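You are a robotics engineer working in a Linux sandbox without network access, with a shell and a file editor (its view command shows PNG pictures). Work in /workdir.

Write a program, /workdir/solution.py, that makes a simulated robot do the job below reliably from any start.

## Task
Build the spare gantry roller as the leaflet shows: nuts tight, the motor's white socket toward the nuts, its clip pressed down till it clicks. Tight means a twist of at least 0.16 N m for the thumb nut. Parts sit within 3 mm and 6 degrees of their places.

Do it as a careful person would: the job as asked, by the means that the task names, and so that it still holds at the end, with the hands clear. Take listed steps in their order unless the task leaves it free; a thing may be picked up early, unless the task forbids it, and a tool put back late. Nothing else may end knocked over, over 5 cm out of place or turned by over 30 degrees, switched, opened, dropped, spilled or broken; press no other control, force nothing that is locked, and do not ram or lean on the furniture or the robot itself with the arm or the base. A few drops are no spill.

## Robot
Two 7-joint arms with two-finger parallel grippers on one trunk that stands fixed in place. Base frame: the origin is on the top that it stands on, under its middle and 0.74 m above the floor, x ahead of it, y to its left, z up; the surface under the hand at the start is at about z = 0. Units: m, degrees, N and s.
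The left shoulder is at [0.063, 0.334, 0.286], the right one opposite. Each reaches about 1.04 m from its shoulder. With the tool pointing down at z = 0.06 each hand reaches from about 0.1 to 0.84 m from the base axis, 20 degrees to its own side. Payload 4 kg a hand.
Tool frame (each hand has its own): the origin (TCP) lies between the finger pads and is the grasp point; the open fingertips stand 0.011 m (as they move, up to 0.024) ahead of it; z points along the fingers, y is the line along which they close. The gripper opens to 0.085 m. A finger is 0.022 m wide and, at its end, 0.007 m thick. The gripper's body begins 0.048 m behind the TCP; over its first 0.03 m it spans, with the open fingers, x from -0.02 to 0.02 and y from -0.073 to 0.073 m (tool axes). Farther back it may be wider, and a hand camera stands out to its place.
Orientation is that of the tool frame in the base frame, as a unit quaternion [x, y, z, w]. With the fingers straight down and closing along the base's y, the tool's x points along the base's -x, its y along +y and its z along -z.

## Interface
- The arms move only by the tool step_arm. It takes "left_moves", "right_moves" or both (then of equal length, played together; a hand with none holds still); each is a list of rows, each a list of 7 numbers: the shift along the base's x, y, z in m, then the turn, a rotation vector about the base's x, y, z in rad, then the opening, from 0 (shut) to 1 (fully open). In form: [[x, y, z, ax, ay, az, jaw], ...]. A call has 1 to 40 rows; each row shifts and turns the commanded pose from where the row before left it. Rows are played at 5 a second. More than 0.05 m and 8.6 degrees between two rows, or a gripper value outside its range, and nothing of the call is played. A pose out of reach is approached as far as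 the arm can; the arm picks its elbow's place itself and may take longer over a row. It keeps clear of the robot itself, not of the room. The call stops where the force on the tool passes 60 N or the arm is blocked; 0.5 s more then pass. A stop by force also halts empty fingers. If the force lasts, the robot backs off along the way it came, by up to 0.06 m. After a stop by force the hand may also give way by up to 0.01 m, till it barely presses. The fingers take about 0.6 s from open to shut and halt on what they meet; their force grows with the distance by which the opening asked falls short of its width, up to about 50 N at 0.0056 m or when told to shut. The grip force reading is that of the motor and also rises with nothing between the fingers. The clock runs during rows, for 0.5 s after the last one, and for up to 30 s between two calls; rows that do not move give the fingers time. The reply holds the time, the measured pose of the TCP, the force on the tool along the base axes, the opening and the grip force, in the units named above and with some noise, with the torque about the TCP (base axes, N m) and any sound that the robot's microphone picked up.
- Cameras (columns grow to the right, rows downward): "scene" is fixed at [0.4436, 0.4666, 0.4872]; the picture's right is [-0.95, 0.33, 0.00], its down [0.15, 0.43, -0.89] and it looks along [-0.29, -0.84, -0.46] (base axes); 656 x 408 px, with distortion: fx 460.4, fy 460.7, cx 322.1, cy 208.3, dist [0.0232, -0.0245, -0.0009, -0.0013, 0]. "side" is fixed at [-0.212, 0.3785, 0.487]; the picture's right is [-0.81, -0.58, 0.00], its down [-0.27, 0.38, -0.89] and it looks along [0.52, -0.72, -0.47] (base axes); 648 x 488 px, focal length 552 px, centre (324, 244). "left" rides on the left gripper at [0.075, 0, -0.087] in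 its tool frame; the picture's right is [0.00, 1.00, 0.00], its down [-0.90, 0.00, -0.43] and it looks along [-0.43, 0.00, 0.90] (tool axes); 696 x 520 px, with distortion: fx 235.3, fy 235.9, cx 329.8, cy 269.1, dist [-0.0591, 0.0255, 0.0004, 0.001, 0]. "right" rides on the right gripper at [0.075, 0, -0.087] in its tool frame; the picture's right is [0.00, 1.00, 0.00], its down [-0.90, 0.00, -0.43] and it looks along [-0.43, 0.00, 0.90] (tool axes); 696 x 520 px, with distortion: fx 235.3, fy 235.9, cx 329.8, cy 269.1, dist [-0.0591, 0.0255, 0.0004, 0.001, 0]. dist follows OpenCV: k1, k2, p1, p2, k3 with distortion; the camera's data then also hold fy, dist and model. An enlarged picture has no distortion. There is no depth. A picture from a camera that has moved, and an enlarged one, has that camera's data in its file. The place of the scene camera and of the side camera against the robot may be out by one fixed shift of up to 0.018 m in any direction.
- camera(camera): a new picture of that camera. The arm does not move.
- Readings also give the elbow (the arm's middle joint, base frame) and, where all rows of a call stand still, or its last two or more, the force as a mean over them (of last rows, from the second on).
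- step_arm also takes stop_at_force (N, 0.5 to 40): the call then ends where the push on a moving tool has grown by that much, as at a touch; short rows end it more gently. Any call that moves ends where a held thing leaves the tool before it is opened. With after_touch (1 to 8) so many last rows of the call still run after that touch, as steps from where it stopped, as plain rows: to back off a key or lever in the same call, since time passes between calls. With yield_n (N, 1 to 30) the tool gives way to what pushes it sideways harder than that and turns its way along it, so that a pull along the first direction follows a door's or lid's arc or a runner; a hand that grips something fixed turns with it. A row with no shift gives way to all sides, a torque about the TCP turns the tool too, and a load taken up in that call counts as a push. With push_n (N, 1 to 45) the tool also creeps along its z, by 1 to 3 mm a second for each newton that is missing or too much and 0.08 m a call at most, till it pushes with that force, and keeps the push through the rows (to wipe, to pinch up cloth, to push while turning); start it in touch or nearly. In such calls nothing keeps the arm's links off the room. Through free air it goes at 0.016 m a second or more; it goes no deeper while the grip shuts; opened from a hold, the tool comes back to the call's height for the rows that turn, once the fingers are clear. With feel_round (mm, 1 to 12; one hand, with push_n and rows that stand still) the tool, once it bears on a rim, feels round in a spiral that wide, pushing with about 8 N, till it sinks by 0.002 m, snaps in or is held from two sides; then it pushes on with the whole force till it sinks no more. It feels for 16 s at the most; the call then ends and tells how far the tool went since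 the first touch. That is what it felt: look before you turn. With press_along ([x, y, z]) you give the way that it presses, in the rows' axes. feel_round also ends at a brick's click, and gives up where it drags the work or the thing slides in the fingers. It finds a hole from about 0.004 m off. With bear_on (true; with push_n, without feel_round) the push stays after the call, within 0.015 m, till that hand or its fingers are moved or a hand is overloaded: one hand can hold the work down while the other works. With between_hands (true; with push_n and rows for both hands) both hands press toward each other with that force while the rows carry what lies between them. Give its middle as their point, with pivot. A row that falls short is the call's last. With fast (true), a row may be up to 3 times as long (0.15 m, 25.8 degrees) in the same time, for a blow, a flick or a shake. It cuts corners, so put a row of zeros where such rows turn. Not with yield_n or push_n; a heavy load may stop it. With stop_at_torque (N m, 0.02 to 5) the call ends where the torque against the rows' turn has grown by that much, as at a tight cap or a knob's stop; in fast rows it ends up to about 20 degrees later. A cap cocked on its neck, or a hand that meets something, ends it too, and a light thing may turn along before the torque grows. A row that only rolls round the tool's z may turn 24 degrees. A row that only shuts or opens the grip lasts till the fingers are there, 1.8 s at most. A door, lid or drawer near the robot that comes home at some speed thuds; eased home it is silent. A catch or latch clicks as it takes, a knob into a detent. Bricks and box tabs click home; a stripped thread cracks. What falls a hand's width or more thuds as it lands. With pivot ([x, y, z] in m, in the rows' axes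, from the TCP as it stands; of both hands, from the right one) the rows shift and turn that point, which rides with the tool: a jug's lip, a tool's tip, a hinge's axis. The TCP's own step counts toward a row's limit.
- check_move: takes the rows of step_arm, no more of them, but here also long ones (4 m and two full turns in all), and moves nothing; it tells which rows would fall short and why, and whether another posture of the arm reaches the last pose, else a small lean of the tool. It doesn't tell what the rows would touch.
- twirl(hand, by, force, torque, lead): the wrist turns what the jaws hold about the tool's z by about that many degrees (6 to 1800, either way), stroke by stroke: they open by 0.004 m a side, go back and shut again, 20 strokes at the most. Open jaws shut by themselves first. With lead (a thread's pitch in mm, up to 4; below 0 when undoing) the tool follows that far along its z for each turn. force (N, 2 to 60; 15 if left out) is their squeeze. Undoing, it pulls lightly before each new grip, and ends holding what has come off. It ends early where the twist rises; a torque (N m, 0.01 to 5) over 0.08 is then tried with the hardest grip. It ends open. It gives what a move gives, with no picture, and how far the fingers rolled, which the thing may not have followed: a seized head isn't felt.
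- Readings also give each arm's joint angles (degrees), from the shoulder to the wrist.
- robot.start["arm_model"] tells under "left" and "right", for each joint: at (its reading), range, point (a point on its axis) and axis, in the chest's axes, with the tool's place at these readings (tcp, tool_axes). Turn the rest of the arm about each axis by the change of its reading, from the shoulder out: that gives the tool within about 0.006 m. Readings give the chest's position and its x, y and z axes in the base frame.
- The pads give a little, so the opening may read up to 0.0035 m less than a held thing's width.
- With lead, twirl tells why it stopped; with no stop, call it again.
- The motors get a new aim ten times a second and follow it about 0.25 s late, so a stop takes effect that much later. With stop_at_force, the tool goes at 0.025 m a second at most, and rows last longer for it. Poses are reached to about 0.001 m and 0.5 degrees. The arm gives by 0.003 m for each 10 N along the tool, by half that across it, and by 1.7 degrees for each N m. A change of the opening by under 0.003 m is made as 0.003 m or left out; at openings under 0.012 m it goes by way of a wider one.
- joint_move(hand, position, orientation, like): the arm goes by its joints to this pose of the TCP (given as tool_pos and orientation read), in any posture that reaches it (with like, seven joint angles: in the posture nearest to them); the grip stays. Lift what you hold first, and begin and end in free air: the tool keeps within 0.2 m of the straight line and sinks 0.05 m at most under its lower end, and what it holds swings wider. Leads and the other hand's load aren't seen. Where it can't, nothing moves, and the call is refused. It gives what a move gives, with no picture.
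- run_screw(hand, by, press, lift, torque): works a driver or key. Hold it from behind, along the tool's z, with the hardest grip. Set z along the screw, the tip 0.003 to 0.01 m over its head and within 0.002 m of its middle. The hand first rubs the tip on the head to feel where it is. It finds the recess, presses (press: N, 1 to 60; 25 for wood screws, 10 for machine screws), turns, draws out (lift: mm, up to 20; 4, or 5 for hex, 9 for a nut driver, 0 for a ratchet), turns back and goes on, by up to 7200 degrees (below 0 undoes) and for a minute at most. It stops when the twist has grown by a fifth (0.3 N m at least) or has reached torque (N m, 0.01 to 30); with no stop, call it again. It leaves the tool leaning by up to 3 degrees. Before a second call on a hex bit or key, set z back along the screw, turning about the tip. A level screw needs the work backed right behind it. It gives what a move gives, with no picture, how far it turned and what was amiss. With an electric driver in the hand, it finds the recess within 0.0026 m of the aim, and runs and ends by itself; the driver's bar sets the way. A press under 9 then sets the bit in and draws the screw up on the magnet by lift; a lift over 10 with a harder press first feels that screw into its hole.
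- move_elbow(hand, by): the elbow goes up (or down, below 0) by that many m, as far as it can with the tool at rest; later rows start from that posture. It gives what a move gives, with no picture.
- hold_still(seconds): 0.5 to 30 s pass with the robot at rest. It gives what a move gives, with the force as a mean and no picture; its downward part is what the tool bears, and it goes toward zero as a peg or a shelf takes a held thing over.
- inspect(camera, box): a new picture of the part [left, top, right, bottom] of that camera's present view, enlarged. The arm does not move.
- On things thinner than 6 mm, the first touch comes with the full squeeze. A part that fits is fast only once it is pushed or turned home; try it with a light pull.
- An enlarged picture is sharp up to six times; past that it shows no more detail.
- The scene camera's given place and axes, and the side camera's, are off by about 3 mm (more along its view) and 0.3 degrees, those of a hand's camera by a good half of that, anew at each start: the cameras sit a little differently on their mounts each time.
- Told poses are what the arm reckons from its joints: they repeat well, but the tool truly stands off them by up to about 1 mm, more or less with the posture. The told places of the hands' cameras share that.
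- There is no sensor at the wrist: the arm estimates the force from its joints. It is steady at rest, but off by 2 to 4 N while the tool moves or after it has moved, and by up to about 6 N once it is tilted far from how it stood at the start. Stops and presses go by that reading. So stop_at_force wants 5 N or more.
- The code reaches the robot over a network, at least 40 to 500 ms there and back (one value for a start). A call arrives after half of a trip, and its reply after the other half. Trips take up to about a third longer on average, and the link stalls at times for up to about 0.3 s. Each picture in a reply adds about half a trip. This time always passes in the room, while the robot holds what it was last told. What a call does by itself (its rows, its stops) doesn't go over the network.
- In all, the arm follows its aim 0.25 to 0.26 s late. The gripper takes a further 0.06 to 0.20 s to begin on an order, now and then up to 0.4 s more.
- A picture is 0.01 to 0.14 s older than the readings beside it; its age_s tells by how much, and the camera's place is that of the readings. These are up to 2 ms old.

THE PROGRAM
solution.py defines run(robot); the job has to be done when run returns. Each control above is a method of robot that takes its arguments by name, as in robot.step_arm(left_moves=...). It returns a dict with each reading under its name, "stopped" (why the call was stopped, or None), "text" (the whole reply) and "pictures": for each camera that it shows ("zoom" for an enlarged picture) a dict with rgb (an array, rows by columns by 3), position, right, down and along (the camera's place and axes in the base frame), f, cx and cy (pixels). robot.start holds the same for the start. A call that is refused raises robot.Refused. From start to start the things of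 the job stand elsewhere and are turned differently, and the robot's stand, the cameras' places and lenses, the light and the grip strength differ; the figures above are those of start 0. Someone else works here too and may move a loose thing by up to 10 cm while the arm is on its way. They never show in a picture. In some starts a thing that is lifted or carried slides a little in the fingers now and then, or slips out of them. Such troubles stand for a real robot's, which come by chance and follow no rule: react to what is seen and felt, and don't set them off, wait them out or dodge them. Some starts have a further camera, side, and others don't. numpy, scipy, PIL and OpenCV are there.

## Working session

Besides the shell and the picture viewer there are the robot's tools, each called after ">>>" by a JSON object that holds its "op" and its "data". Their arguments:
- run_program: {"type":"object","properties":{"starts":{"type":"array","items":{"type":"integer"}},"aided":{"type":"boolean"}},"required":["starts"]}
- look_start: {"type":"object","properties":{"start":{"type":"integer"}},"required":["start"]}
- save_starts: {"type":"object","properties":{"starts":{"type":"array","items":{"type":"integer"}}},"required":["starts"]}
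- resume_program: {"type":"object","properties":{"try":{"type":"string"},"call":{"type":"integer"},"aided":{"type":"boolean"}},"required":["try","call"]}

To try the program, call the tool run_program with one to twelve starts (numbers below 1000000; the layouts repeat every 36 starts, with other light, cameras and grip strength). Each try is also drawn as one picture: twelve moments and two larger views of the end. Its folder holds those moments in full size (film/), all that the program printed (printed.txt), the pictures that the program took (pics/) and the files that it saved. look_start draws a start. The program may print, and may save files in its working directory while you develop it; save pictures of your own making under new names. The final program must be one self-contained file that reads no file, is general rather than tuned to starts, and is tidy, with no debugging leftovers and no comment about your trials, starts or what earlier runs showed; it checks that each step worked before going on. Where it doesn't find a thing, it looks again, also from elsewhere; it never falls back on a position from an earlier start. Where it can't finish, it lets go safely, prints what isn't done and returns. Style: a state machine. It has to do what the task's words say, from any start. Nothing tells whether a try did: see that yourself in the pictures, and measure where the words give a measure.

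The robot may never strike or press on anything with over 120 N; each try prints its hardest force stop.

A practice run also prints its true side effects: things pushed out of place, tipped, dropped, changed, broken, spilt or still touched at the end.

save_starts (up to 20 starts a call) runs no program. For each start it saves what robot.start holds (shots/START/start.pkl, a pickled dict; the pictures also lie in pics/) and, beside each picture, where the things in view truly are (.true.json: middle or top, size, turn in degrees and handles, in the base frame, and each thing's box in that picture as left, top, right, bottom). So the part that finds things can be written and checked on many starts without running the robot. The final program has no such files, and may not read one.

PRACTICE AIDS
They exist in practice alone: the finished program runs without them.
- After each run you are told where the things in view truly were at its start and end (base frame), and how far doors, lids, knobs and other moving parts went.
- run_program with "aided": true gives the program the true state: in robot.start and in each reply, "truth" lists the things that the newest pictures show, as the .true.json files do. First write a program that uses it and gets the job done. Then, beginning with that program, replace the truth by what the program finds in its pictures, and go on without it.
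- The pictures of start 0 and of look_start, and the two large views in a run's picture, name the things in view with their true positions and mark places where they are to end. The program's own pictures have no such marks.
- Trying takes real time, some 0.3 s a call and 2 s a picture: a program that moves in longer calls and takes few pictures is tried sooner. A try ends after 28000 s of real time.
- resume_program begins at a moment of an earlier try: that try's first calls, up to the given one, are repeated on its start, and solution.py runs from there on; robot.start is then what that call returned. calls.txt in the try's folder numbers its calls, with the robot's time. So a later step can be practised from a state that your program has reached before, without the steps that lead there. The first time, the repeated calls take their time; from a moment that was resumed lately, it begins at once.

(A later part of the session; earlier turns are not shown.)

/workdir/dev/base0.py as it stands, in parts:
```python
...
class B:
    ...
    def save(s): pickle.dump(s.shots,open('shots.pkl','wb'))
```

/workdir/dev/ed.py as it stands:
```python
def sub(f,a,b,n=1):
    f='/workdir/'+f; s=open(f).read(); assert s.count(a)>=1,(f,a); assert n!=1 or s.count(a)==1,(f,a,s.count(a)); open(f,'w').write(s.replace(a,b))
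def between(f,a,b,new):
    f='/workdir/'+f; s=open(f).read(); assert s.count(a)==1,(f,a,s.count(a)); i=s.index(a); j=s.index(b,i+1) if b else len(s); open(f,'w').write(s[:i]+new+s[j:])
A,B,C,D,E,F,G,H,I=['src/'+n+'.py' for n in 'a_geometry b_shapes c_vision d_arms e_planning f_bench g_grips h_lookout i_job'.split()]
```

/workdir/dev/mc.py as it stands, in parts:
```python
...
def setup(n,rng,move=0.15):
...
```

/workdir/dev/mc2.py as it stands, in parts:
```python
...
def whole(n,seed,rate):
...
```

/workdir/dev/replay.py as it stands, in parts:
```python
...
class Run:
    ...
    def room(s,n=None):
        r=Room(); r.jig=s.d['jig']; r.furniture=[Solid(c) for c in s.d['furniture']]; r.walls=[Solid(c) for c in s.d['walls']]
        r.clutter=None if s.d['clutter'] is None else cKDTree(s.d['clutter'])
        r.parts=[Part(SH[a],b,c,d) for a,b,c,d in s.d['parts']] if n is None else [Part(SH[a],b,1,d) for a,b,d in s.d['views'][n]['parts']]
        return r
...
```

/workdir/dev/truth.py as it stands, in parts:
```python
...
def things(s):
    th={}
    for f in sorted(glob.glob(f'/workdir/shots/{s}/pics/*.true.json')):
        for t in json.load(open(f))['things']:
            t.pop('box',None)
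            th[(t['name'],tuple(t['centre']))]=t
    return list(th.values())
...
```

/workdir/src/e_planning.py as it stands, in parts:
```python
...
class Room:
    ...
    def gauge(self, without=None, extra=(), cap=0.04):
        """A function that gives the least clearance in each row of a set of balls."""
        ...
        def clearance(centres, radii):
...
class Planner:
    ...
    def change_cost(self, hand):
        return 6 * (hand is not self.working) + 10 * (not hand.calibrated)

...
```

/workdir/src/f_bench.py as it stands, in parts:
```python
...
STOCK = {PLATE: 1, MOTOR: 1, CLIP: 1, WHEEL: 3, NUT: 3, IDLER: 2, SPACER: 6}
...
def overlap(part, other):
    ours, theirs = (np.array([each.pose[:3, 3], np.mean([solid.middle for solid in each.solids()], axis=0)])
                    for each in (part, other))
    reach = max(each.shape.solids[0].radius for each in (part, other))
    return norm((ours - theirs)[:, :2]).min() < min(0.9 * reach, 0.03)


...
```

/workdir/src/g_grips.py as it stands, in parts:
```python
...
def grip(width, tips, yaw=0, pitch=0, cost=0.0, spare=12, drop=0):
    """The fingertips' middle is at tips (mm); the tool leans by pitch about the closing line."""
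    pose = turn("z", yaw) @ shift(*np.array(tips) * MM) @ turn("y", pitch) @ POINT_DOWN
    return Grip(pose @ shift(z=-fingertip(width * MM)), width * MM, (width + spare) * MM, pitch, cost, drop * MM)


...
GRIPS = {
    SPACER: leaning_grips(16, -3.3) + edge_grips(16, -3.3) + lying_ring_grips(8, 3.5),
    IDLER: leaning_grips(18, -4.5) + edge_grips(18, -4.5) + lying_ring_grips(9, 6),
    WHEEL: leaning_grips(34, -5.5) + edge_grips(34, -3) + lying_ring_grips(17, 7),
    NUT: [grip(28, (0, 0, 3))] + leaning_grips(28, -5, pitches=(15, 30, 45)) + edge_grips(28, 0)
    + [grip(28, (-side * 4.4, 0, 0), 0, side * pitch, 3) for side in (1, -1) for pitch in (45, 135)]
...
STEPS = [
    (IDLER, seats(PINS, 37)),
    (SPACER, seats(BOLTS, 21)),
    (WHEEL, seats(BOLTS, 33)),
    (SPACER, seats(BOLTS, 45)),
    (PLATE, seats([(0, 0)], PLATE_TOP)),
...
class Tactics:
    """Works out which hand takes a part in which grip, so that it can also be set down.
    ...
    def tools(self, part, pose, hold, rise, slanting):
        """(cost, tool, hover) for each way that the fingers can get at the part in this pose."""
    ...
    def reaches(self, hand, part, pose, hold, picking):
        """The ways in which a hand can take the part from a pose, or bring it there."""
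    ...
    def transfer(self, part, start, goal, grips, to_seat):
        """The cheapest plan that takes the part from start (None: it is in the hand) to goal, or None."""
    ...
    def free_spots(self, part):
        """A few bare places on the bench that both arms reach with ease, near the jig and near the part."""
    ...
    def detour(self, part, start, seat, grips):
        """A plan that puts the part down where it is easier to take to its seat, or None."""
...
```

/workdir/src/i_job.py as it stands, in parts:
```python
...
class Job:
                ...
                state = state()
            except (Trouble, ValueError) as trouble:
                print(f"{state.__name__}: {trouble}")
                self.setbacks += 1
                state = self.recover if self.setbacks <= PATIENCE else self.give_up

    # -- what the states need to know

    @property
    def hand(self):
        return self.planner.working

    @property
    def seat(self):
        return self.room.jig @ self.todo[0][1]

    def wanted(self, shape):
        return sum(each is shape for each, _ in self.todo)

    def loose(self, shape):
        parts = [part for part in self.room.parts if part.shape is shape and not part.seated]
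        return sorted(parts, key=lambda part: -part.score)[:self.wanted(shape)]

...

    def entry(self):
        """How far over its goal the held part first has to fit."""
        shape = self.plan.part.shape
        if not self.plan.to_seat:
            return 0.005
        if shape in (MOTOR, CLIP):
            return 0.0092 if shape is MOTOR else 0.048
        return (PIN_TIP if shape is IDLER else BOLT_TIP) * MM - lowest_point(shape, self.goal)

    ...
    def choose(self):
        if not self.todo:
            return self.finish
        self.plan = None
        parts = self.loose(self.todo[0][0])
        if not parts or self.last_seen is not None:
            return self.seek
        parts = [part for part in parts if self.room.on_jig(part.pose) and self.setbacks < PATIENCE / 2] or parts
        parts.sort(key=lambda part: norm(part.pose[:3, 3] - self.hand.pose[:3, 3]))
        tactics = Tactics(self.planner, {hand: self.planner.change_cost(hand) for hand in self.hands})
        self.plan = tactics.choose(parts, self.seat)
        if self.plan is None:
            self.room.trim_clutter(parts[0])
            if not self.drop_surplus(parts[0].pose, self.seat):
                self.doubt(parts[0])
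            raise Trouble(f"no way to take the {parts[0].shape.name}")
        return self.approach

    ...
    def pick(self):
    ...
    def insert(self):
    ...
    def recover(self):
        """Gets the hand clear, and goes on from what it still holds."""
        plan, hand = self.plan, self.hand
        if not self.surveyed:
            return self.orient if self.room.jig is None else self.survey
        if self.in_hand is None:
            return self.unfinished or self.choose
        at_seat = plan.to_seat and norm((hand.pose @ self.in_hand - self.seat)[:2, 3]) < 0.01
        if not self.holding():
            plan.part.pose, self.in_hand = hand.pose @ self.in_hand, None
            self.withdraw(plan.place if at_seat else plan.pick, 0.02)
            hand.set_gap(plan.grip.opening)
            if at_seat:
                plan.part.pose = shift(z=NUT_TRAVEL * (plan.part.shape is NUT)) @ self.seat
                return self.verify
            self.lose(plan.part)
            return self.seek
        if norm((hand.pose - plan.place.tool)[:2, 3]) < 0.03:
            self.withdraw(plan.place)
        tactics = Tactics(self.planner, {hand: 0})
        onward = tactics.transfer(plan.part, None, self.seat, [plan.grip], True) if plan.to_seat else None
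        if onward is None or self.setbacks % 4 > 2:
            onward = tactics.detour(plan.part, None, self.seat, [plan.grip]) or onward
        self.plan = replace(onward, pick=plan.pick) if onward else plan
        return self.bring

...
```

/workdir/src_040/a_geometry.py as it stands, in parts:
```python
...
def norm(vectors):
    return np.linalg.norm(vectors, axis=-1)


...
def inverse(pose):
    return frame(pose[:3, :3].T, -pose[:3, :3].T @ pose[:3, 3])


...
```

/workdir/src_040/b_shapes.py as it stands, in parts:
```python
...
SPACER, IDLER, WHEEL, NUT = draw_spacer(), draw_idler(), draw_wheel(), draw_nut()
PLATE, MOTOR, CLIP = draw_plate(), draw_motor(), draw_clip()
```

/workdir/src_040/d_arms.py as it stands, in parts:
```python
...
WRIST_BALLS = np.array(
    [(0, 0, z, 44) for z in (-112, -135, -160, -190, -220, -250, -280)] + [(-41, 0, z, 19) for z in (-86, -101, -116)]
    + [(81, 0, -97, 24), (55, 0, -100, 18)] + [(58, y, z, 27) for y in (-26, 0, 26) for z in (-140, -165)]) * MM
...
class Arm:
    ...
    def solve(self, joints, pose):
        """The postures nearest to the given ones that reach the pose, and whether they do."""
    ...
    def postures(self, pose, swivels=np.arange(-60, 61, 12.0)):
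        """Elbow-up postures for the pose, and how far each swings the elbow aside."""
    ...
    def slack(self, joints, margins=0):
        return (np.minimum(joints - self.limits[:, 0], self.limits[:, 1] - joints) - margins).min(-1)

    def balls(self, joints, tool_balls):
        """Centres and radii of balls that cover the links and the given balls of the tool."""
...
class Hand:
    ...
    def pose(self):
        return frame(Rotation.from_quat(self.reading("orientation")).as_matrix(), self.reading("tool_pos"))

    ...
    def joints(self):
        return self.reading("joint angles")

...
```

```bash
cd /workdir && cat > /tmp/dbg7.py <<'E'
import sys; sys.path.insert(0,'/workdir/dev')
from mc2 import *
import mc2, lib
orig=Tactics.choose
def choose(self,parts,seat):
    p=orig(self,parts,seat)
    if parts[0].shape is NUT:
        print('CHOOSE',[xyy(x.pose) for x in parts],'seat',xyy(seat),'jig',xyy(self.room.jig),None if p is None else (xyy(p.part.pose),p.hand.name,p.grip.pitch,round(p.cost),p.to_seat,xyy(p.place.tool@inverse(p.grip.pose))),file=sys.stderr)
        if p is None:
            print([ (x.shape.name,xyy(x.pose)) for x in self.room.parts if not x.seated],file=sys.stderr)
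            print('ghosts',[ (x.shape.name,xyy(x.pose)) for x in self.room.ghosts],file=sys.stderr)
            for h in self.planner.hands:
                for g in GRIPS[NUT]:
                    print(h.name,g.pitch,len(self.tools(parts[0],parts[0].pose,g,.075,True)),[round(r.cost) for r in self.reaches(h,parts[0],parts[0].pose,g,True)][:4],[round(r.cost) for r in self.reaches(h,parts[0],seat,g,False)][:4],file=sys.stderr)
            print('spots',self.free_spots(parts[0]),file=sys.stderr)
            pickle.dump((self.room,parts[0]),open('/tmp/r7.pkl','wb')) if 0 else None
            raise SystemExit
    return p
Tactics.choose=choose
print(whole(7,2,0))
E
timeout 500 python /tmp/dbg7.py 2>&1 | tail -40
```

```text
left -15 1 [] [10, 8, 6, 6]
left 15 1 [] [18, 16, 15, 13]
left 30 1 [] [20, 19, 18, 18]
left 45 2 [] [21, 21, 20, 26]
left 0 4 [] [13, 12, 18, 4]
left 0 4 [] [12, 10, 7, 5]
left 45 2 [] [34, 34, 34, 37]
left 135 0 [] []
left -45 2 [] [18, 26, 18, 18]
left -135 0 [] []
left -25 0 [] []
left 0 0 [] []
left 25 0 [] []
left 30 0 [] []
left -30 0 [] []
left 48 0 [] []
left -48 0 [] []
left 180 0 [] []
right 0 6 [] [13, 15, 20, 25]
right -45 2 [] [18, 10, 4, 4]
right -30 1 [] [4, 11, 6, 4]
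right -15 1 [] [9, 12, 17, 11]
right 15 1 [] [19, 21, 22, 22]
right 30 1 [] [21, 22, 22, 23]
right 45 2 [] [22, 23, 23, 28]
right 0 4 [] [13, 18, 29, 16]
right 0 4 [] [13, 16, 18, 19]
right 45 2 [] [35, 36, 36, 39]
right 135 0 [] []
right -45 2 [] [18, 18, 18, 18]
right -135 0 [] []
right -25 0 [] []
right 0 0 [] []
right 25 0 [] []
right 30 0 [] []
right -30 0 [] []
right 48 0 [] []
right -48 0 [] []
right 180 0 [] []
spots [array([0.3 , 0.17, 0.  ]), array([ 0.32, -0.25,  0.  ]), array([0.18, 0.15, 0.  ])]
```

```bash
cd /workdir && timeout 500 python /tmp/dbg7.py 2>&1 | head -8 | cut -c1-900; sed -n '/^class Planner/,$p' src/e_planning.py
```

```text
CHOOSE [[158.0, -123.0, 9.0, -149.0, 0.0], [66.0, -218.5, 9.0, -143.3, 0.0], [221.0, -419.0, 9.0, -166.6, 0.0]] seat [280.0, 12.0, 67.1, 0.0, 0.0] jig [280.0, -30.0, 0.0, 0.0, 0.0] ([158.0, -123.0, 9.0, -149.0, 0.0], 'left', 0, 23, True, [280.0, 12.0, 67.1, 120.0, 0.0])
CHOOSE [[66.0, -218.5, 9.0, -143.3, 0.0], [221.0, -419.0, 9.0, -166.6, 0.0]] seat [280.0, -72.0, 67.1, 0.0, 0.0] jig [280.0, -30.0, 0.0, 0.0, 0.0] ([66.0, -218.5, 9.0, -143.3, 0.0], 'left', -15, 29, False, [400.0, 110.0, 9.0, 15.0, 0.0])
CHOOSE [[400.0, 110.0, 9.0, 15.0, 0.0], [221.0, -419.0, 9.0, -166.6, 0.0]] seat [280.0, -72.0, 67.1, 0.0, 0.0] jig [280.0, -30.0, 0.0, 0.0, 0.0] ([400.0, 110.0, 9.0, 15.0, 0.0], 'left', 0, 5, True, [280.0, -72.0, 67.1, 60.0, 0.0])
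CHOOSE [[221.0, -419.0, 9.0, -166.6, 0.0]] seat [228.5, -30.0, 67.1, 0.0, 0.0] jig [280.0, -30.0, 0.0, 0.0, 0.0] None
[('motor', [272.0, -372.0, 21.0, -171.9, 90.0]), ('nut', [221.0, -419.0, 9.0, -166.6, 0.0]), ('clip', [443.4, -231.7, 9.9, -15.2, 90.0])]
ghosts []
left 0 6 [] [12, 9, 9, 11]
left -45 2 [] [5, 12, 17, 10]
class Planner:
    """Chooses postures and routes, and keeps the idle arm out of the way. Costs are in seconds."""

    def __init__(self, room, hands):
        self.room, self.hands = room, hands
        self.dice = np.random.default_rng(0)
        self.working = hands[1]

    def other(self, hand):
        return next(other for other in self.hands if other is not hand)

    def change_cost(self, hand):
        return 6 * (hand is not self.working) + 10 * (not hand.calibrated)

    def hand_cost(self, clearance, tool, hover, balls):
        """The cost of the tool's straight way from the hover; infinite where it would touch."""
        way = hover[:3, 3] - tool[:3, 3]
        centres = carry(tool, balls[:, :3])
        if (centres[:, 2] - balls[:, 3] * 1.1).min() < 0.5 * MM:
            return np.inf
        free = clearance(centres + np.array([0, 0.15, 0.35, 0.65, 1])[:, None, None] * way, balls[:, 3]).min()
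        return np.inf if free < 0.7 * MM else 6 * max(0.0, 1 - free / 0.012) + 25 * max(0.0, 1 - free / 0.004) ** 2

    def reach(self, hand, clearance, tool, hover, cost=0.0):
        """The arm's best posture for a straight way between hover and tool, or None."""
        arm = hand.arm
        low, swivel = arm.postures(tool)
        if not len(low):
            return None
        high, reached = arm.solve(low, hover)
        slack = np.minimum(arm.slack(low), arm.slack(high))
        free = clearance(*arm.balls(np.vstack([low, high]), WRIST_BALLS[3:7])).reshape(2, -1).min(0)
        costs = swivel / 25 + np.maximum(0, 14 - slack) ** 2 / 12 + 12 * (1 - free / 0.04) ** 2
        costs[~reached | (slack < 1.5) | (free < 0.002)] = np.inf
        best = (costs + 0.3 * travel_time(hand.joints, high)).argmin()
        return Reach(tool, hover, high[best], cost + costs[best]) if np.isfinite(costs[best]) else None

    def quickest(self, options, rise=0.0, tries=12):
        """Of (cost, hand, tool) options, the best hand and reach; the tool comes down by rise from a free place."""
        clearance, balls, found = self.room.gauge(), gripper(85)[1], []
        for cost, hand, tool in sorted(options, key=lambda option: option[0]):
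            hover = shift(z=rise) @ tool
            if clearance(carry(hover, balls[None, :, :3]), balls[:, 3])[0] > 0.02:
                reach = self.reach(hand, clearance, tool, hover, cost + self.dice.uniform(0, 1))
                if reach:
                    found.append((reach.cost + travel_time(hand.joints, reach.joints), hand, reach))
            if len(found) == tries:
                break
        if not found:
            raise Trouble("no arm can get there")
        return min(found, key=lambda option: option[0])[1:]

    def roll_range(self, hand, nut, tool, gap):
        """How far the open hand may roll back and onward from the tool's pose, in degrees."""
        arm, idle = hand.arm, self.other(hand)
        clearance = self.room.gauge(nut, idle.arm.solids(idle.joints))
        middle = arm.rolled(hand.joints, tool, np.linspace(spin_to(tool, hand.pose), 0, 15))[-1]
        ends = []
        for rolls in (np.arange(0, -SWEEP - 1, -5), np.arange(0, SWEEP + 1, 5)):
            postures = arm.rolled(middle, tool, rolls)
            free = ((arm.slack(postures, (8, 8, 8, 0, 8, 4, 8)) > 0)
                    & (clearance(*arm.balls(postures, WRIST_BALLS)) > 0.008)
                    & (clearance(*arm.balls(postures, gripper(round(gap / MM))[1])) > 2 * MM))
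            ends.append(rolls[1:][np.logical_and.accumulate(free[1:])].tolist())
        return min(ends[0], default=0), max(ends[1], default=0)

    def passable(self, hand, clearance, balls, start, end):
        """Whether the joints' straight way is one the robot takes, and clear of everything."""
        places = hand.arm.chain(np.linspace(start, end, 12))[0][:, 7]
        line = unit(places[-1] - places[0])
        along = np.clip((places - places[0]) @ line, 0, norm(places[-1] - places[0]))
        if norm(places - places[0] - np.outer(along, line)).max() > 0.18:
            return False
        if places[:, 2].min() < places[[0, -1], 2].min() - 0.04:
            return False
        count = int(max(norm(np.diff(places, axis=0)).sum() / 0.012, abs(end - start).max() / 6)) + 3
        centres, radii = hand.arm.balls(np.linspace(start, end, count), balls)
        free = np.minimum(clearance(centres, radii), (centres[..., 2] - radii).min(1))
        steps = np.arange(count)
        wanted = np.minimum(free[0] + 0.002 * steps, free[-1] + 0.002 * steps[::-1]) - 0.002
        return bool((free >= np.minimum(wanted, 0.012)).all())

    def route(self, hand, goal, clearance, balls, roundabout=False):
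        """Postures that lead from the present one to the goal, or None."""
        arm, start = hand.arm, hand.joints

        def passable(a, b):
            return self.passable(hand, clearance, balls, a, b)

        def lifted(joints, rise):
            above, reached = arm.solve(joints[None], shift(z=rise) @ arm.tool_pose(joints))
            return [above[0]] if reached[0] and arm.slack(above[0]) > 2 else []

        if not roundabout and passable(start, goal):
            return [goal]
        outward, inward = [[start]], [[goal]]
        for rise in (0.04, 0.1, 0.18):
            outward += [[start, via] for via in lifted(start, rise) if passable(start, via)]
            inward += [[via, goal] for via in lifted(goal, rise) if passable(via, goal)]
            for out, back in sorted(itertools.product(outward, inward), key=lambda pair: len(pair[0] + pair[1])):
                if not roundabout and len(out + back) > 2 and passable(out[-1], back[0]):
                    return out[1:] + back
        scatter = self.dice.normal(size=(800, 7)) * self.dice.uniform(5, 35, (800, 1))
        vias = start + self.dice.uniform(0.1, 0.9, (800, 1)) * (goal - start) + scatter
        vias = vias[arm.slack(vias) > 4]
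        vias = vias[(arm.chain(vias)[0][:, 7, 2] > 0.15) & (clearance(*arm.balls(vias, balls[::4])) > 0.025)]
        costs = travel_time(start, vias) + travel_time(goal, vias) + self.dice.uniform(0, 2, len(vias))
        for via in vias[np.argsort(costs)][:80]:
            outward.sort(key=lambda out: len(out) + travel_time(out[-1], via))
            inward.sort(key=lambda back: len(back) + travel_time(back[0], via))
            out = next((out + [via] for out in outward[:4] if passable(out[-1], via)), None)
            back = next(([via] + back for back in inward[:4] if passable(via, back[0])), None)
            if out and back:
                return out[1:] + back[1:]
            outward += filter(None, [out])
            inward += filter(None, [back])
        return None

    def stride(self, hand, joints, pose=None, splits=3):
        """One move by the joints; where the robot refuses it, the same way in two halves."""
        try:
            hand.swing(hand.arm.tool_pose(joints) if pose is None else pose, joints)
        except Refusal:
            if not splits:
                raise
            self.stride(hand, (hand.joints + joints) / 2, None, splits - 1)
            self.stride(hand, joints, pose, splits - 1)

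    def follow(self, hand, route, last_pose=None):
        for joints in route[:-1]:
            self.stride(hand, joints)
        self.stride(hand, route[-1], last_pose)

    def make_way(self, idle, busy, postures, margin):
        """Parks the idle arm where the busy one, in all those postures, stays a margin off."""
        centres, radii = busy.arm.balls(postures, gripper(85)[1][::12])
        swept = cKDTree(centres.reshape(-1, 3))
        balls = gripper(85)[1]

        def room_left(joints):
            own, sizes = idle.arm.balls(joints, balls[::12])
            return (swept.query(own[:, 1:])[0] - sizes[1:]).min(1) - radii.max()

        if room_left(idle.joints)[0] > margin:
            return
        spread = self.dice.uniform(0.3, 1.3, (1500, 1)) * (45, 35, 20, 30, 15, 20, 0)
        spots = np.clip(idle.joints + self.dice.normal(size=(1500, 7)) * spread, *(idle.arm.limits + (14, -14)).T)
        places = idle.arm.chain(spots)[0]
        spots = spots[(places[:, 3:, 2].min(1) > 0.3) & (places[:, 3:, 0].min(1) > -0.1)]
        spots = spots[self.room.gauge(cap=0.06)(*idle.arm.balls(spots, balls[::12])) > 0.04]
        costs = travel_time(idle.joints, spots) - 60 * np.minimum(room_left(spots), margin + 0.12)
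        clearance = self.room.gauge(extra=busy.arm.solids(busy.joints))
        for spot in spots[np.argsort(costs)][:8]:
            route = self.route(idle, spot, clearance, balls)
            if route:
                return self.follow(idle, route)
        self.back_away(idle, clearance, balls)

    def back_away(self, hand, clearance, balls):
        """A short straight move into the freest space above the hand."""
        arm, start, ways = hand.arm, hand.joints, 0.07 * STAR[STAR[:, 2] > 0.1]
        ends = np.vstack([arm.solve(start[None], shift(*way) @ hand.order)[0] for way in ways])
        free = np.array([clearance(*arm.balls(start + share * (ends - start), balls)) for share in (0.15, 0.4, 0.7, 1)])
        merit = np.where((free.min(0) > 0) & (arm.slack(ends) > 2), free.sum(0) + 0.1 * ways[:, 2], -1)
        if merit.max() > 0:
            hand.move((shift(*ways[merit.argmax()]) @ hand.order, 0.02))

    def travel(self, hand, reach, load=None, in_hand=None, later=()):
        """Brings the hand to the reach's hover; load is the part that it holds, at in_hand."""
        balls = gripper(round(hand.gap / MM))[1]
        if load is not None:
            balls = np.vstack([balls, outline_balls(load.shape, in_hand)])
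        idle = self.other(hand)
        low = hand.arm.solve(reach.joints[None], reach.tool)[0]
        stops = [hand.joints, reach.joints, low[0], *later]
        postures = np.vstack([np.linspace(a, b, 8) for a, b in zip(stops, stops[1:])])
        for attempt in range(3):
            with contextlib.suppress(Refusal):
                self.make_way(idle, hand, postures, (0.02, 0.07, 0.12)[attempt])
            clearance = self.room.gauge(load, idle.arm.solids(idle.joints))
            route = self.route(hand, reach.joints, clearance, balls, roundabout=attempt == 2)
            with contextlib.suppress(Refusal):
                if route:
                    return self.follow(hand, route, reach.hover)
            if hand.pose[2, 3] < 0.25:
                self.back_away(hand, clearance, balls)
        raise Trouble(f"no clear route for the {hand.name} arm")
```

```bash
cd /workdir && cat > /tmp/dbg7.py <<'E'
import sys; sys.path.insert(0,'/workdir/dev')
from mc2 import *
import mc2, lib
print([(t['name'],np.round(np.array(t['centre'])*1e3).tolist()) for t in things(7) if t['name'] in ('thumb nut','stepper motor')])
orig=Tactics.choose
def choose(self,parts,seat):
    p=orig(self,parts,seat)
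    if parts[0].shape is NUT and p is None:
            part=parts[0]; clearance=self.room.gauge(part); P=lambda *a: print(*a,file=sys.stderr)
            P('walls',[np.round(s.corners[[0,-1]]*1e3).tolist() for s in self.room.walls+self.room.furniture])
            for h in self.planner.hands:
                for g in GRIPS[NUT][:8]:
                    for cost,tool,hover in self.tools(part,part.pose,g,.075,True):
                        arm=h.arm; low,sw=arm.postures(tool)
                        if not len(low): P(h.name,g.pitch,round(cost),xyy(tool),'no postures'); continue
                        high,reached=arm.solve(low,hover); slack=np.minimum(arm.slack(low),arm.slack(high))
                        free=clearance(*arm.balls(np.vstack([low,high]),WRIST_BALLS[3:7])).reshape(2,-1).min(0)
                        P(h.name,g.pitch,round(cost),xyy(tool),len(low),reached.sum(),slack.max().round(1),(free.max()*1e3).round(1))
            raise SystemExit
    return p
Tactics.choose=choose
print(whole(7,2,0))
E
timeout 500 python /tmp/dbg7.py 2>&1 | cut -c1-700
```

```text
walls [[[1234.0, -2041.0, 1.0], [733.0, -2037.0, 2000.0]], [[1777.0, -1136.0, 1.0], [-1224.0, -1117.0, 2000.0]], [[486.0, 272.0, 1.0], [654.0, -157.0, 1.0]], [[887.0, 522.0, 0.0], [457.0, 524.0, 300.0]]]
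left 0 15 [221.0, -419.0, 35.4, 28.4, 180.0] no postures
left 0 8 [221.0, -419.0, 35.4, 43.4, 180.0] no postures
left 0 21 [221.0, -419.0, 35.4, 58.4, 180.0] no postures
left 0 15 [221.0, -419.0, 35.4, -151.6, 180.0] no postures
left 0 8 [221.0, -419.0, 35.4, -136.6, 180.0] no postures
left 0 21 [221.0, -419.0, 35.4, -121.6, 180.0] no postures
left -45 17 [211.9, -423.9, 28.4, -151.6, 135.0] no postures
left -45 13 [213.5, -426.1, 28.4, -136.6, 135.0] no postures
left -30 18 [217.0, -422.7, 29.8, -136.6, 150.0] no postures
left -15 20 [220.7, -419.3, 29.5, -136.6, 165.0] no postures
left 15 20 [220.7, -419.3, 29.5, 43.4, 165.0] no postures
left 30 18 [217.0, -422.7, 29.8, 43.4, 150.0] no postures
left 45 17 [211.9, -423.9, 28.4, 28.4, 135.0] no postures
left 45 13 [213.5, -426.1, 28.4, 43.4, 135.0] no postures
left 0 7 [214.8, -422.3, 32.4, 28.4, 180.0] no postures
left 0 4 [215.9, -423.8, 32.4, 43.4, 180.0] no postures
left 0 8 [217.3, -425.0, 32.4, 58.4, 180.0] no postures
left 0 20 [219.0, -425.7, 32.4, 73.4, 180.0] no postures
right 0 15 [221.0, -419.0, 35.4, 28.4, 180.0] no postures
right 0 8 [221.0, -419.0, 35.4, 43.4, 180.0] no postures
right 0 21 [221.0, -419.0, 35.4, 58.4, 180.0] no postures
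right 0 15 [221.0, -419.0, 35.4, -151.6, 180.0] no postures
right 0 8 [221.0, -419.0, 35.4, -136.6, 180.0] no postures
right 0 21 [221.0, -419.0, 35.4, -121.6, 180.0] no postures
right -45 17 [211.9, -423.9, 28.4, -151.6, 135.0] no postures
right -45 13 [213.5, -426.1, 28.4, -136.6, 135.0] 6 6 2.6 -80.3
right -30 18 [217.0, -422.7, 29.8, -136.6, 150.0] no postures
right -15 20 [220.7, -419.3, 29.5, -136.6, 165.0] no postures
right 15 20 [220.7, -419.3, 29.5, 43.4, 165.0] no postures
right 30 18 [217.0, -422.7, 29.8, 43.4, 150.0] no postures
right 45 17 [211.9, -423.9, 28.4, 28.4, 135.0] no postures
right 45 13 [213.5, -426.1, 28.4, 43.4, 135.0] 5 5 2.6 -80.3
right 0 7 [214.8, -422.3, 32.4, 28.4, 180.0] no postures
right 0 4 [215.9, -423.8, 32.4, 43.4, 180.0] no postures
right 0 8 [217.3, -425.0, 32.4, 58.4, 180.0] no postures
right 0 20 [219.0, -425.7, 32.4, 73.4, 180.0] no postures
[('stepper motor', [272.0, -372.0, 24.0]), ('thumb nut', [158.0, -123.0, 9.0]), ('thumb nut', [97.0, -180.0, 9.0]), ('thumb nut', [221.0, -419.0, 9.0])]
```

```bash
cd /workdir && for d in runs/*; do s=${d##*_start}; if [ $((s%36)) = 7 ] && [ -f $d/printed.txt ]; then echo "== $d"; tail -3 $d/printed.txt | cut -c1-150; [ -f $d/log.txt ] && grep -i "nut" $d/log.txt | grep -i -E "plan|choose" | cut -c1-200 | head -6; fi; done; sed -n '/def postures/,/def rolled/p' src/d_arms.py
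```

```text
== runs/003_start7
chest axes: [[1.0, 0.0, 0.0], [0.0, 1.0, 0.0], [0.0, 0.0, 1.0]]
dict_keys(['stopped', 'text', 'time_s', 'left_tool_pos', 'left_orientation', 'left_force', 'left_mean force', 'left_wrist_torque', 'left_finger_gap', 
['Refused', 'start']
== runs/004_start7
real 87.21978712081909
== runs/005_start7
== runs/022_start7
choose: no way to take a motor
approach: the motor is not where it was
Not done: motor, clip
plan nut [157.6, -124.0, 9.0, 25.9, 0.1] left pitch 0 cost 23.9 pick 1.4 place 1.0 [78. 34. -0. 99.  0. 47. 76.] [ 55.  25.  -0. 113.   0.  43.   5.] 
plan nut [96.8, -181.5, 8.8, 15.3, 0.1] left pitch 0 cost 9.7 pick 3.4 place 2.5 [ 54.  56. -62.  87.  51.  69. 100.] [61. 31. -0. 99.  0. 50. 59.] 
plan nut [220.1, -420.1, 9.3, 27.6, 0.2] left pitch 15 cost 45.0 pick 5.5 place 1.2 [ 73.  71.   0.  24. -12.  76.  51.] [ 79.  32.   4. 107. -12.  27.  24.] ASIDE [159.9, -169.4, 9.0, 90.0, 0.0]
plan nut [159.9, -169.4, 9.0, 90.0, 0.0] left pitch 0 cost 9.7 pick 2.5 place 1.0 [ 44.  62. -73.  88.  61.  76.  11.] [ 65.  25.  -0. 110.   0.  45. -49.] 
== runs/024_start7
The gantry roller is built.
== runs/035_start151
The gantry roller is built.
plan nut [158.1, -122.8, 9.4, 25.9, 0.1] left pitch 0 cost 22.5 pick 0.1 place 1.0 [ 78.  34.  -0. 100.   0.  47.  76.] [ 55.  25.  -0. 113.   0.  43.   5.] 
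plan nut [97.4, -180.3, 9.4, 15.2, 0.1] left pitch 0 cost 6.4 pick 1.1 place 2.5 [86. 39. -0. 89.  0. 52. 79.] [61. 32. -0. 99.  0. 49. 59.] 
plan nut [220.2, -419.7, 9.1, 27.0, 0.0] left pitch 15 cost 40.0 pick 4.9 place 0.1 [ 73.  71.   0.  23. -12.  77.  52.] [ 52.  52.   0.  65. -15.  70. 120.] ASIDE [361.2, -170.0, 8.9, 15.0, 0.0]
plan nut [361.2, -170.0, 8.9, 15.0, 0.0] left pitch 0 cost 7.4 pick 0.1 place 1.3 [59. 47. -0. 72.  0. 61. 16.] [ 65.  25.  -0. 111.   0.  44. -50.] 
== runs/044_start2095
A nut stands fast at a twist of 0.39 N m.
A nut stands fast at a twist of 0.49 N m.
The clip has clicked; the gantry roller is built.
    def postures(self, pose, swivels=np.arange(-60, 61, 12.0)):
        """Elbow-up postures for the pose, and how far each swings the elbow aside."""
        span = pose[:3, 3] - pose[:3, 2] * self.wrist - self.shoulder
        length, along = norm(span), unit(span)
        if not self.upper - self.fore + 0.01 < length < self.upper + self.fore - 0.012:
            return np.zeros((0, 7)), np.zeros(0)
        ahead = (self.upper ** 2 - self.fore ** 2 + length ** 2) / (2 * length)
        side = unit(np.cross((0, 0, 1), along))
        aside = np.outer(np.cos(swivels * DEG), np.cross(along, side)) + np.outer(np.sin(swivels * DEG), side)
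        elbows = np.tile(ahead * along + np.sqrt(self.upper ** 2 - ahead ** 2) * aside, (2, 1))
        lean = np.repeat((1, -1), len(swivels))
        y_axis, z_axis = np.eye(3)[1:]
        first = np.arctan2(lean * elbows[:, 1], lean * elbows[:, 0])
        second = lean * np.arccos(np.clip(elbows[:, 2] / self.upper, -1, 1))
        spin = turns(z_axis, first) @ turns(y_axis, second)
        fore = np.einsum("nji,nj->ni", spin, span - elbows)
        third, fourth = np.arctan2(fore[:, 1], fore[:, 0]), np.arccos(np.clip(fore[:, 2] / self.fore, -1, 1))
        rest = (spin @ turns(z_axis, third) @ turns(y_axis, fourth)).transpose(0, 2, 1) @ pose[:3, :3] @ self.tool.T
        joints = np.c_[first, second, third, fourth, np.arctan2(rest[:, 1, 2], rest[:, 0, 2]),
                       np.arccos(np.clip(rest[:, 2, 2], -1, 1)), np.arctan2(rest[:, 2, 1], -rest[:, 2, 0])]
        joints, reached = self.solve(joints / DEG * self.axes.sum(1), pose)
        keep = reached & (self.slack(joints) > 1.5) & (abs(joints[:, 2]) < 120)
        return joints[keep], abs(np.tile(swivels, 2))[keep]

    def rolled(self, joints, pose, rolls):
```

```bash
cd /workdir && ls shots/7/pics; python - <<'E'
from PIL import Image
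import glob
fs=sorted(glob.glob('/workdir/shots/7/pics/*right.png'))
im=Image.open(fs[0]); im=im.resize((im.width*2,im.height*2)); im.save('/workdir/view/a.png')
E
```

```text
000_left.json
000_left.png
000_left.true.json
000_right.json
000_right.png
000_right.true.json
000_scene.json
000_scene.png
000_scene.true.json
000_side.json
000_side.png
000_side.true.json
```

```bash
cd /workdir && cat > /tmp/dbg7.py <<'E'
import sys; sys.path.insert(0,'/workdir/dev')
from mc2 import *
import mc2, lib
j=setup(7,np.random.default_rng(207)); room=j.room
part=[p for p in room.parts if p.shape is NUT and p.pose[1,3]<-.4][0]
print([(p.shape.name,xyy(p.pose)) for p in room.parts if norm(p.pose[:2,3]-part.pose[:2,3])<.2])
print('clutter near',[np.round(x*1e3).tolist() for x in room.clutter.data if norm(x[:2]-part.pose[:2,3])<.08][:10])
room.parts=[p for p in room.parts if p.shape in (MOTOR,CLIP) or p is part]
seat=room.jig@STEPS[5][1][2]
def test(label):
    t=Tactics(j.planner,{h:0 for h in j.hands}); p=t.choose([part],seat)
    print(label,None if p is None else (p.hand.name,p.grip.pitch,round(p.cost),p.to_seat,xyy(p.pick.tool),p.pick.joints.round()))
test('as is')
room.clutter=cKDTree(np.array([[5.,5,5]])); test('no clutter')
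room.parts=[p for p in room.parts if p.shape is not MOTOR]; test('no motor')
E
timeout 500 python /tmp/dbg7.py 2>&1 | cut -c1-700; grep -i "motor" runs/035_start151/log.txt | head -5 | cut -c1-250
```

```text
[('motor', [272.0, -372.0, 21.0, -171.9, 90.0]), ('nut', [221.0, -419.0, 9.0, -166.6, 0.0])]
clutter near []
as is None
no clutter None
no motor ('left', 15, 31, False, [221.2, -418.6, 29.5, -121.6, 165.0], array([ 73.,  70.,   0.,  24., -12.,  76.,  50.]))
parts clip 441,-230,10/89 0.75; wheel 399,-85,6/0 0.66; wheel 322,157,6/0 0.67; plate 220,-173,18/10 0.81; nut 97,-180,9/0 0.76; nut 158,-122,9/0 0.54; motor 279,-366,20/90 0.61; nut 220,-419,9/0 0.61; idler 154,285,6/0 0.47; idler 359,295,6/0 0.68; 
plan motor [279.0, -366.2, 20.2, -15.6, 90.1] left pitch -105 cost 52.2 pick 0.1 place 0.3 [  68.   71.    0.   21.  -15.   84. -104.] [ 29.  19.   9. 129. -26.  41. -45.] ASIDE [301.2, 170.0, 21.1, -168.4, 90.0]
locate motor [280.1, -365.7, 21.4, -27.5, 90.1] [1.1 0.5 1.2 0.  0.1 0. ] sup0.82 col1.00 seen1.00
held motor [-0.9  0.   0.4  0.  -0.3  0.1] sup0.81 col0.93 seen0.86
plan motor [301.2, 170.0, 21.1, -168.4, 90.0] left pitch 45 cost 25.6 pick 0.1 place 4.0 [ 78.  36.  -3. 126.  45.  59.  17.] [  83.   30.   -2.  121.   68.   50. -140.] 
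```

View /workdir/view/a.png

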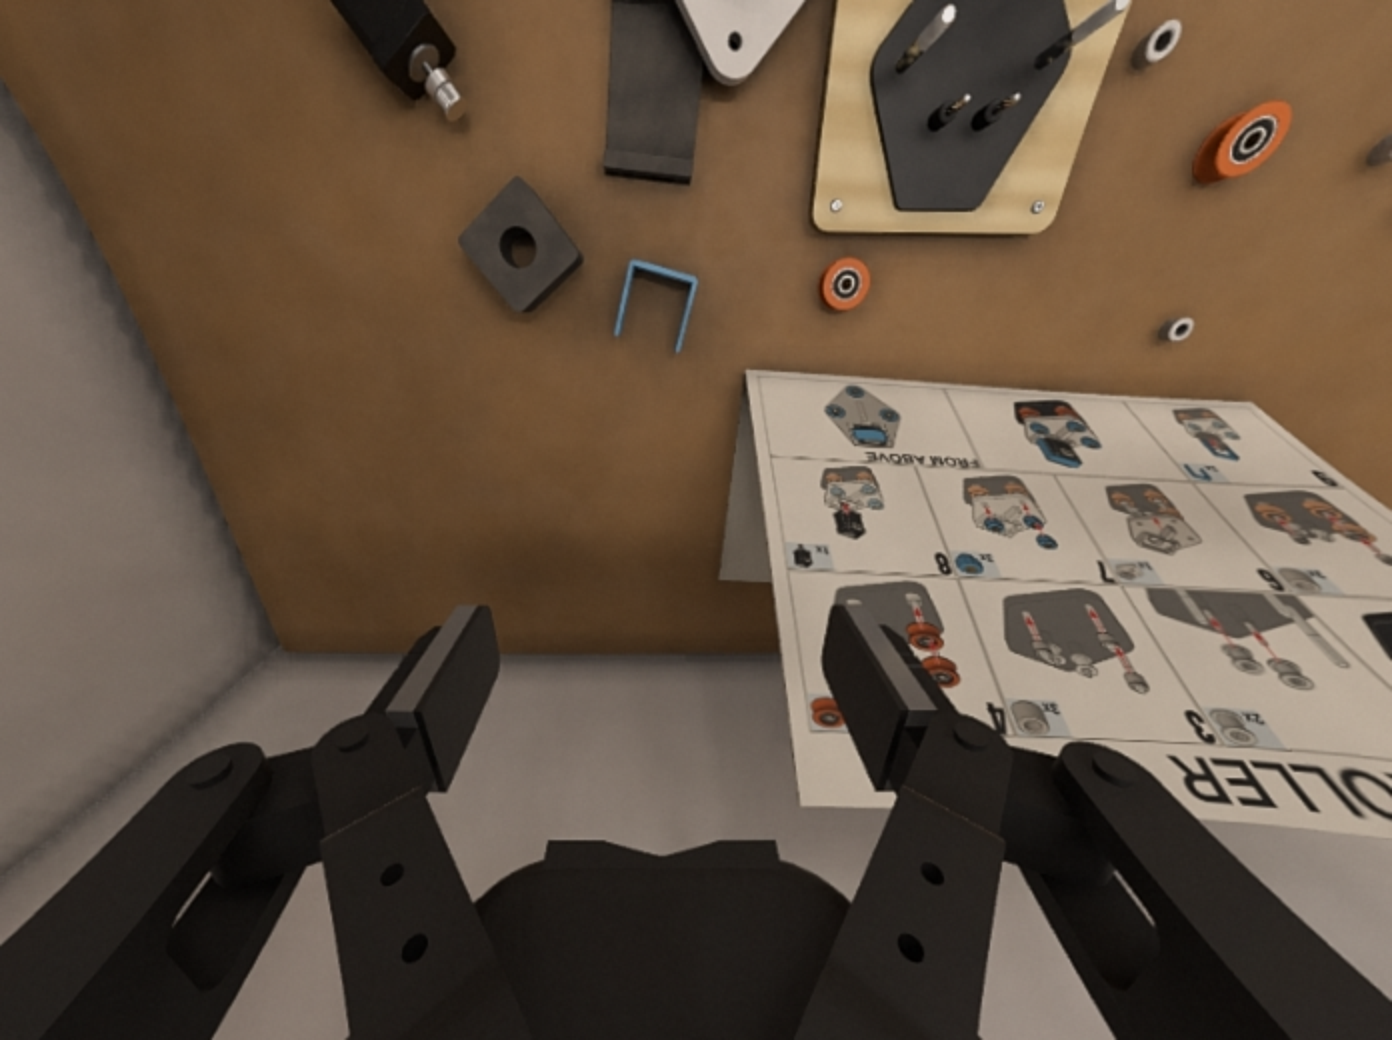

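```bash
cd /workdir && grep -n "ghosts" src/*.py; grep -n "self.seat\b" src/i_job.py; cp -r src src_046; cat dev/hooks.py | head -80
```

```text
src/e_planning.py:33:        self.ghosts = []    # sightings that came to nothing
src/f_bench.py:265:                part.score -= 0.15 * sum(ghost.shape is shape and overlap(ghost, part) for ghost in room.ghosts)
src/i_job.py:70:        self.room.ghosts.append(part)
161:        self.plan = tactics.choose(parts, self.seat)
164:            if not self.drop_surplus(parts[0].pose, self.seat):
375:        if not self.lookout.on_seat(self.hand, part, self.seat):
377:                askew = self.lookout.caught(self.hand, part, self.seat)
385:        part.pose, part.seated = self.seat, True
401:        at_seat = plan.to_seat and norm((hand.pose @ self.in_hand - self.seat)[:2, 3]) < 0.01
407:                plan.part.pose = shift(z=NUT_TRAVEL * (plan.part.shape is NUT)) @ self.seat
414:        onward = tactics.transfer(plan.part, None, self.seat, [plan.grip], True) if plan.to_seat else None
416:            onward = tactics.detour(plan.part, None, self.seat, [plan.grip]) or onward


# DEV HOOKS
import pickle as _pk, time as _tm, traceback as _tb
np.set_printoptions(precision=4, suppress=True, linewidth=200)
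_LOG = []; _T0 = _tm.time()
def say(*a):
    if not _LOG: _LOG.append(open('log.txt', 'w'))
    print(*a, file=_LOG[0], flush=True)
def xyy(T): return (T[:3,3]*1000).round(1).tolist()+[round(float(np.degrees(np.arctan2(T[1,0],T[0,0]))),1),round(float(np.degrees(np.arccos(np.clip(T[2,2],-1,1)))),1)]
_N = [0, None]
_call = Link.call
def call(self, control, **k):
    cpu = _tm.process_time() - (_N[1] or _tm.process_time())
    try: r = _call(self, control, **k)
    except Trouble as e:
        say('REFUSED', e, k.get('position'), np.round(k.get('like', 0))); _N[1] = _tm.process_time(); raise
    _N[0] += 1; R = self.readings
    h = k.get('hand') or k.get('camera') or ('left' if 'left_moves' in k else 'right' if 'right_moves' in k else None)
    line = '#%d t%.1f r%.0f cpu%.1f %s %s' % (_N[0], R['time_s'], _tm.time() - _T0, cpu, control, h or '')
    if control not in ('camera', 'inspect', 'hold_still'):
        rows = k.get(h + '_moves')
        line += ' ' + str({a: b for a, b in k.items() if a not in ('hand', 'position', 'orientation', 'like', h + '_moves')} or '')
        if rows: line += ' %drows d%s jaw%.1f' % (len(rows), (np.array(rows)[:, :3].sum(0) * 1000).round(1), rows[-1][6] * 85.3)
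        line += ' -> %s F%s gap%.1f gf%.0f q%s' % ((np.array(R[h + '_tool_pos']) * 1000).round(1), R[h + '_force'], R[h + '_finger_gap'] * 1000, R[h + '_grasp_force'], np.round(R[h + '_joint angles']).astype(int))
        if 'like' in k: line += ' off%.0f' % abs(np.array(k['like']) - R[h + '_joint angles']).max()
    extra = [l for l in r['text'].split('\n') if l.strip() and not l.startswith(('time_s', 'left_', 'right_', 'chest', 'stopped')) and (control == 'twirl' or 'joints allow' not in l)]
    if control not in ('camera', 'inspect'): line += ' | ' + ' / '.join(extra) if extra else ''
    if control == 'step_arm' and (r.get('stopped') or 23 < rows[-1][6] * 85.3 < 26 or 27 < R[h + '_finger_gap'] * 1e3 < 29): line += ' T%s' % R[h + '_wrist_torque']
    if r.get('stopped'): line += ' STOP:' + (str(r['stopped'])[:19] + ' touch' if 'as much as was asked' in r['stopped'] and control == 'step_arm' else str(r['stopped']))
    say(line); _N[1] = _tm.process_time()
    return r
Link.call = call
_V = {}
_pic = Hand.picture
def picture(self, window=None, blockers=()):
    v = _pic(self, window, blockers); v.number = _N[0]
    _V[v.number] = dict(hand=self.name, camera=self.camera, pose=v.pose, bench=v.bench, tool=self.pose, gap=self.gap, blockers=[b.corners for b in blockers],
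                        joints=self.joints, zoom=window is not None, parts=[(p.shape.name, p.pose, p.seated) for p in _JOB[0].room.parts], jig=_JOB[0].room.jig)
    return v
Hand.picture = picture
_FITS = []
_fit = fit
def fit(views, shape, guess, slack, reaches, blockers=()):
    f = _fit(views, shape, guess, slack, reaches, blockers)
    _FITS.append(([getattr(v, 'number', 0) for v in views], shape.name, guess, f.pose, f.support, f.colour, f.seen))
    return f
_JOB = []
_init = Job.__init__
def init(self, robot):
    _JOB.append(self); _init(self, robot)
Job.__init__ = init
_CHECKPOINTS = ('choose', 'aim', 'tighten', 'press', 'seek', 'recover')
def _named():
    d = {('shape', x.name): x for x in (JIG, BOARD, BASE, LEAFLET, *STOCK)}
    d.update({('grip', sh.name, i): g for sh in GRIPS for i, g in enumerate(GRIPS[sh])})
    d.update({('class', k): v for k, v in globals().items() if isinstance(v, type) and v.__module__ == Job.__module__})
    return d
def _save(job, state):
    import io, zlib
    ids = {id(v): k for k, v in _named().items()}; ids[id(job.link.robot)] = ('robot',)
    ids.update({id(h.first_view.rgb): ('none',) for h in job.hands}); ids.update({id(h.first_view.tones): ('dict',) for h in job.hands})
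    if 'pictures' in job.link.readings: ids[id(job.link.readings['pictures'])] = ('dict',)
    class P(_pk.Pickler):
        def persistent_id(self, o): return ids.get(id(o))
        def reducer_override(self, o):
            if type(o).__name__ == 'method': return (str, (o.__name__,))
            return NotImplemented
    b = io.BytesIO()
    try: P(b).dump((job, state, _N[0]))
    except Exception as e: say('no checkpoint', e); return
    open('cp_%d_%s.z' % (_N[0], state), 'wb').write(zlib.compress(b.getvalue()))
def _load(blob, robot):
    import io, zlib
    named = _named()
    class U(_pk.Unpickler):
        def persistent_load(self, k): return {'robot': robot, 'none': None, 'dict': {}}[k[0]] if len(k) == 1 else named[k]
    job, state, n = U(io.BytesIO(zlib.decompress(blob))).load()
    _JOB.append(job); _N[0] = n
    job.room.__dict__.setdefault('tried', []); job.room.__dict__.setdefault('unsure', [])
```

```bash
cd /workdir && python - <<'E'
import sys; sys.path.insert(0,'/workdir/dev')
from ed import *
sub(I,'''    @property
    def seat(self):
        return self.room.jig @ self.todo[0][1]
''','''    @property
    def seat(self):
        return self.next_seat(self.todo[0][0])

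    def next_seat(self, shape):
        return self.room.jig @ next(seat for each, seat in self.todo if each is shape)
''')
sub(I,'''    def entry(self):''','''    def tactics(self):
        return Tactics(self.planner, {hand: self.planner.change_cost(hand) for hand in self.hands})

    def clearing(self, part):
        """A plan to set aside a loose part that keeps the hands from this one, or None."""
        everything = self.room.parts
        for other in [other for shape in STOCK for other in self.loose(shape) if other is not part]:
            if norm((other.pose - part.pose)[:2, 3]) < 0.12:
                self.room.parts = [each for each in everything if each is not other]
                helps = self.tactics().choose([part], self.seat)
                self.room.parts = everything
                seat = self.next_seat(other.shape)
                plan = helps and self.tactics().detour(other, other.pose, seat, GRIPS[other.shape])
                if plan:
                    return plan
        return None

    def entry(self):''')
sub(I,'''        tactics = Tactics(self.planner, {hand: self.planner.change_cost(hand) for hand in self.hands})
        self.plan = tactics.choose(parts, self.seat)
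        if self.plan is None:
''','''        self.plan = self.tactics().choose(parts, self.seat)
        if self.plan is None and any(overlap(ghost, parts[0]) for ghost in self.room.ghosts):
            self.plan = self.clearing(parts[0])
        if self.plan is None:
''')
sub(I,'''        tactics = Tactics(self.planner, {hand: 0})
        onward = tactics.transfer(plan.part, None, self.seat, [plan.grip], True) if plan.to_seat else None
        if onward is None or self.setbacks % 4 > 2:
            onward = tactics.detour(plan.part, None, self.seat, [plan.grip]) or onward
''','''        tactics, seat = Tactics(self.planner, {hand: 0}), self.next_seat(plan.part.shape)
        onward = tactics.transfer(plan.part, None, seat, [plan.grip], True) if plan.to_seat else None
        if onward is None or self.setbacks % 4 > 2:
            onward = tactics.detour(plan.part, None, seat, [plan.grip]) or onward
''')
E
grep -n "def overlap" -A6 src/*.py; timeout 560 python dev/mc2.py 2 0 7
```

```text
src/f_bench.py:273:def overlap(part, other):
src/f_bench.py-274-    ours, theirs = (np.array([each.pose[:3, 3], np.mean([solid.middle for solid in each.solids()], axis=0)])
src/f_bench.py-275-                    for each in (part, other))
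src/f_bench.py-276-    reach = max(each.shape.solids[0].radius for each in (part, other))
src/f_bench.py-277-    return norm((ours - theirs)[:, :2]).min() < min(0.9 * reach, 0.03)
src/f_bench.py-278-
src/f_bench.py-279-
7 ok aside-nut <choose: no way to take the nut> aside-motor aside-nut [49s]
```

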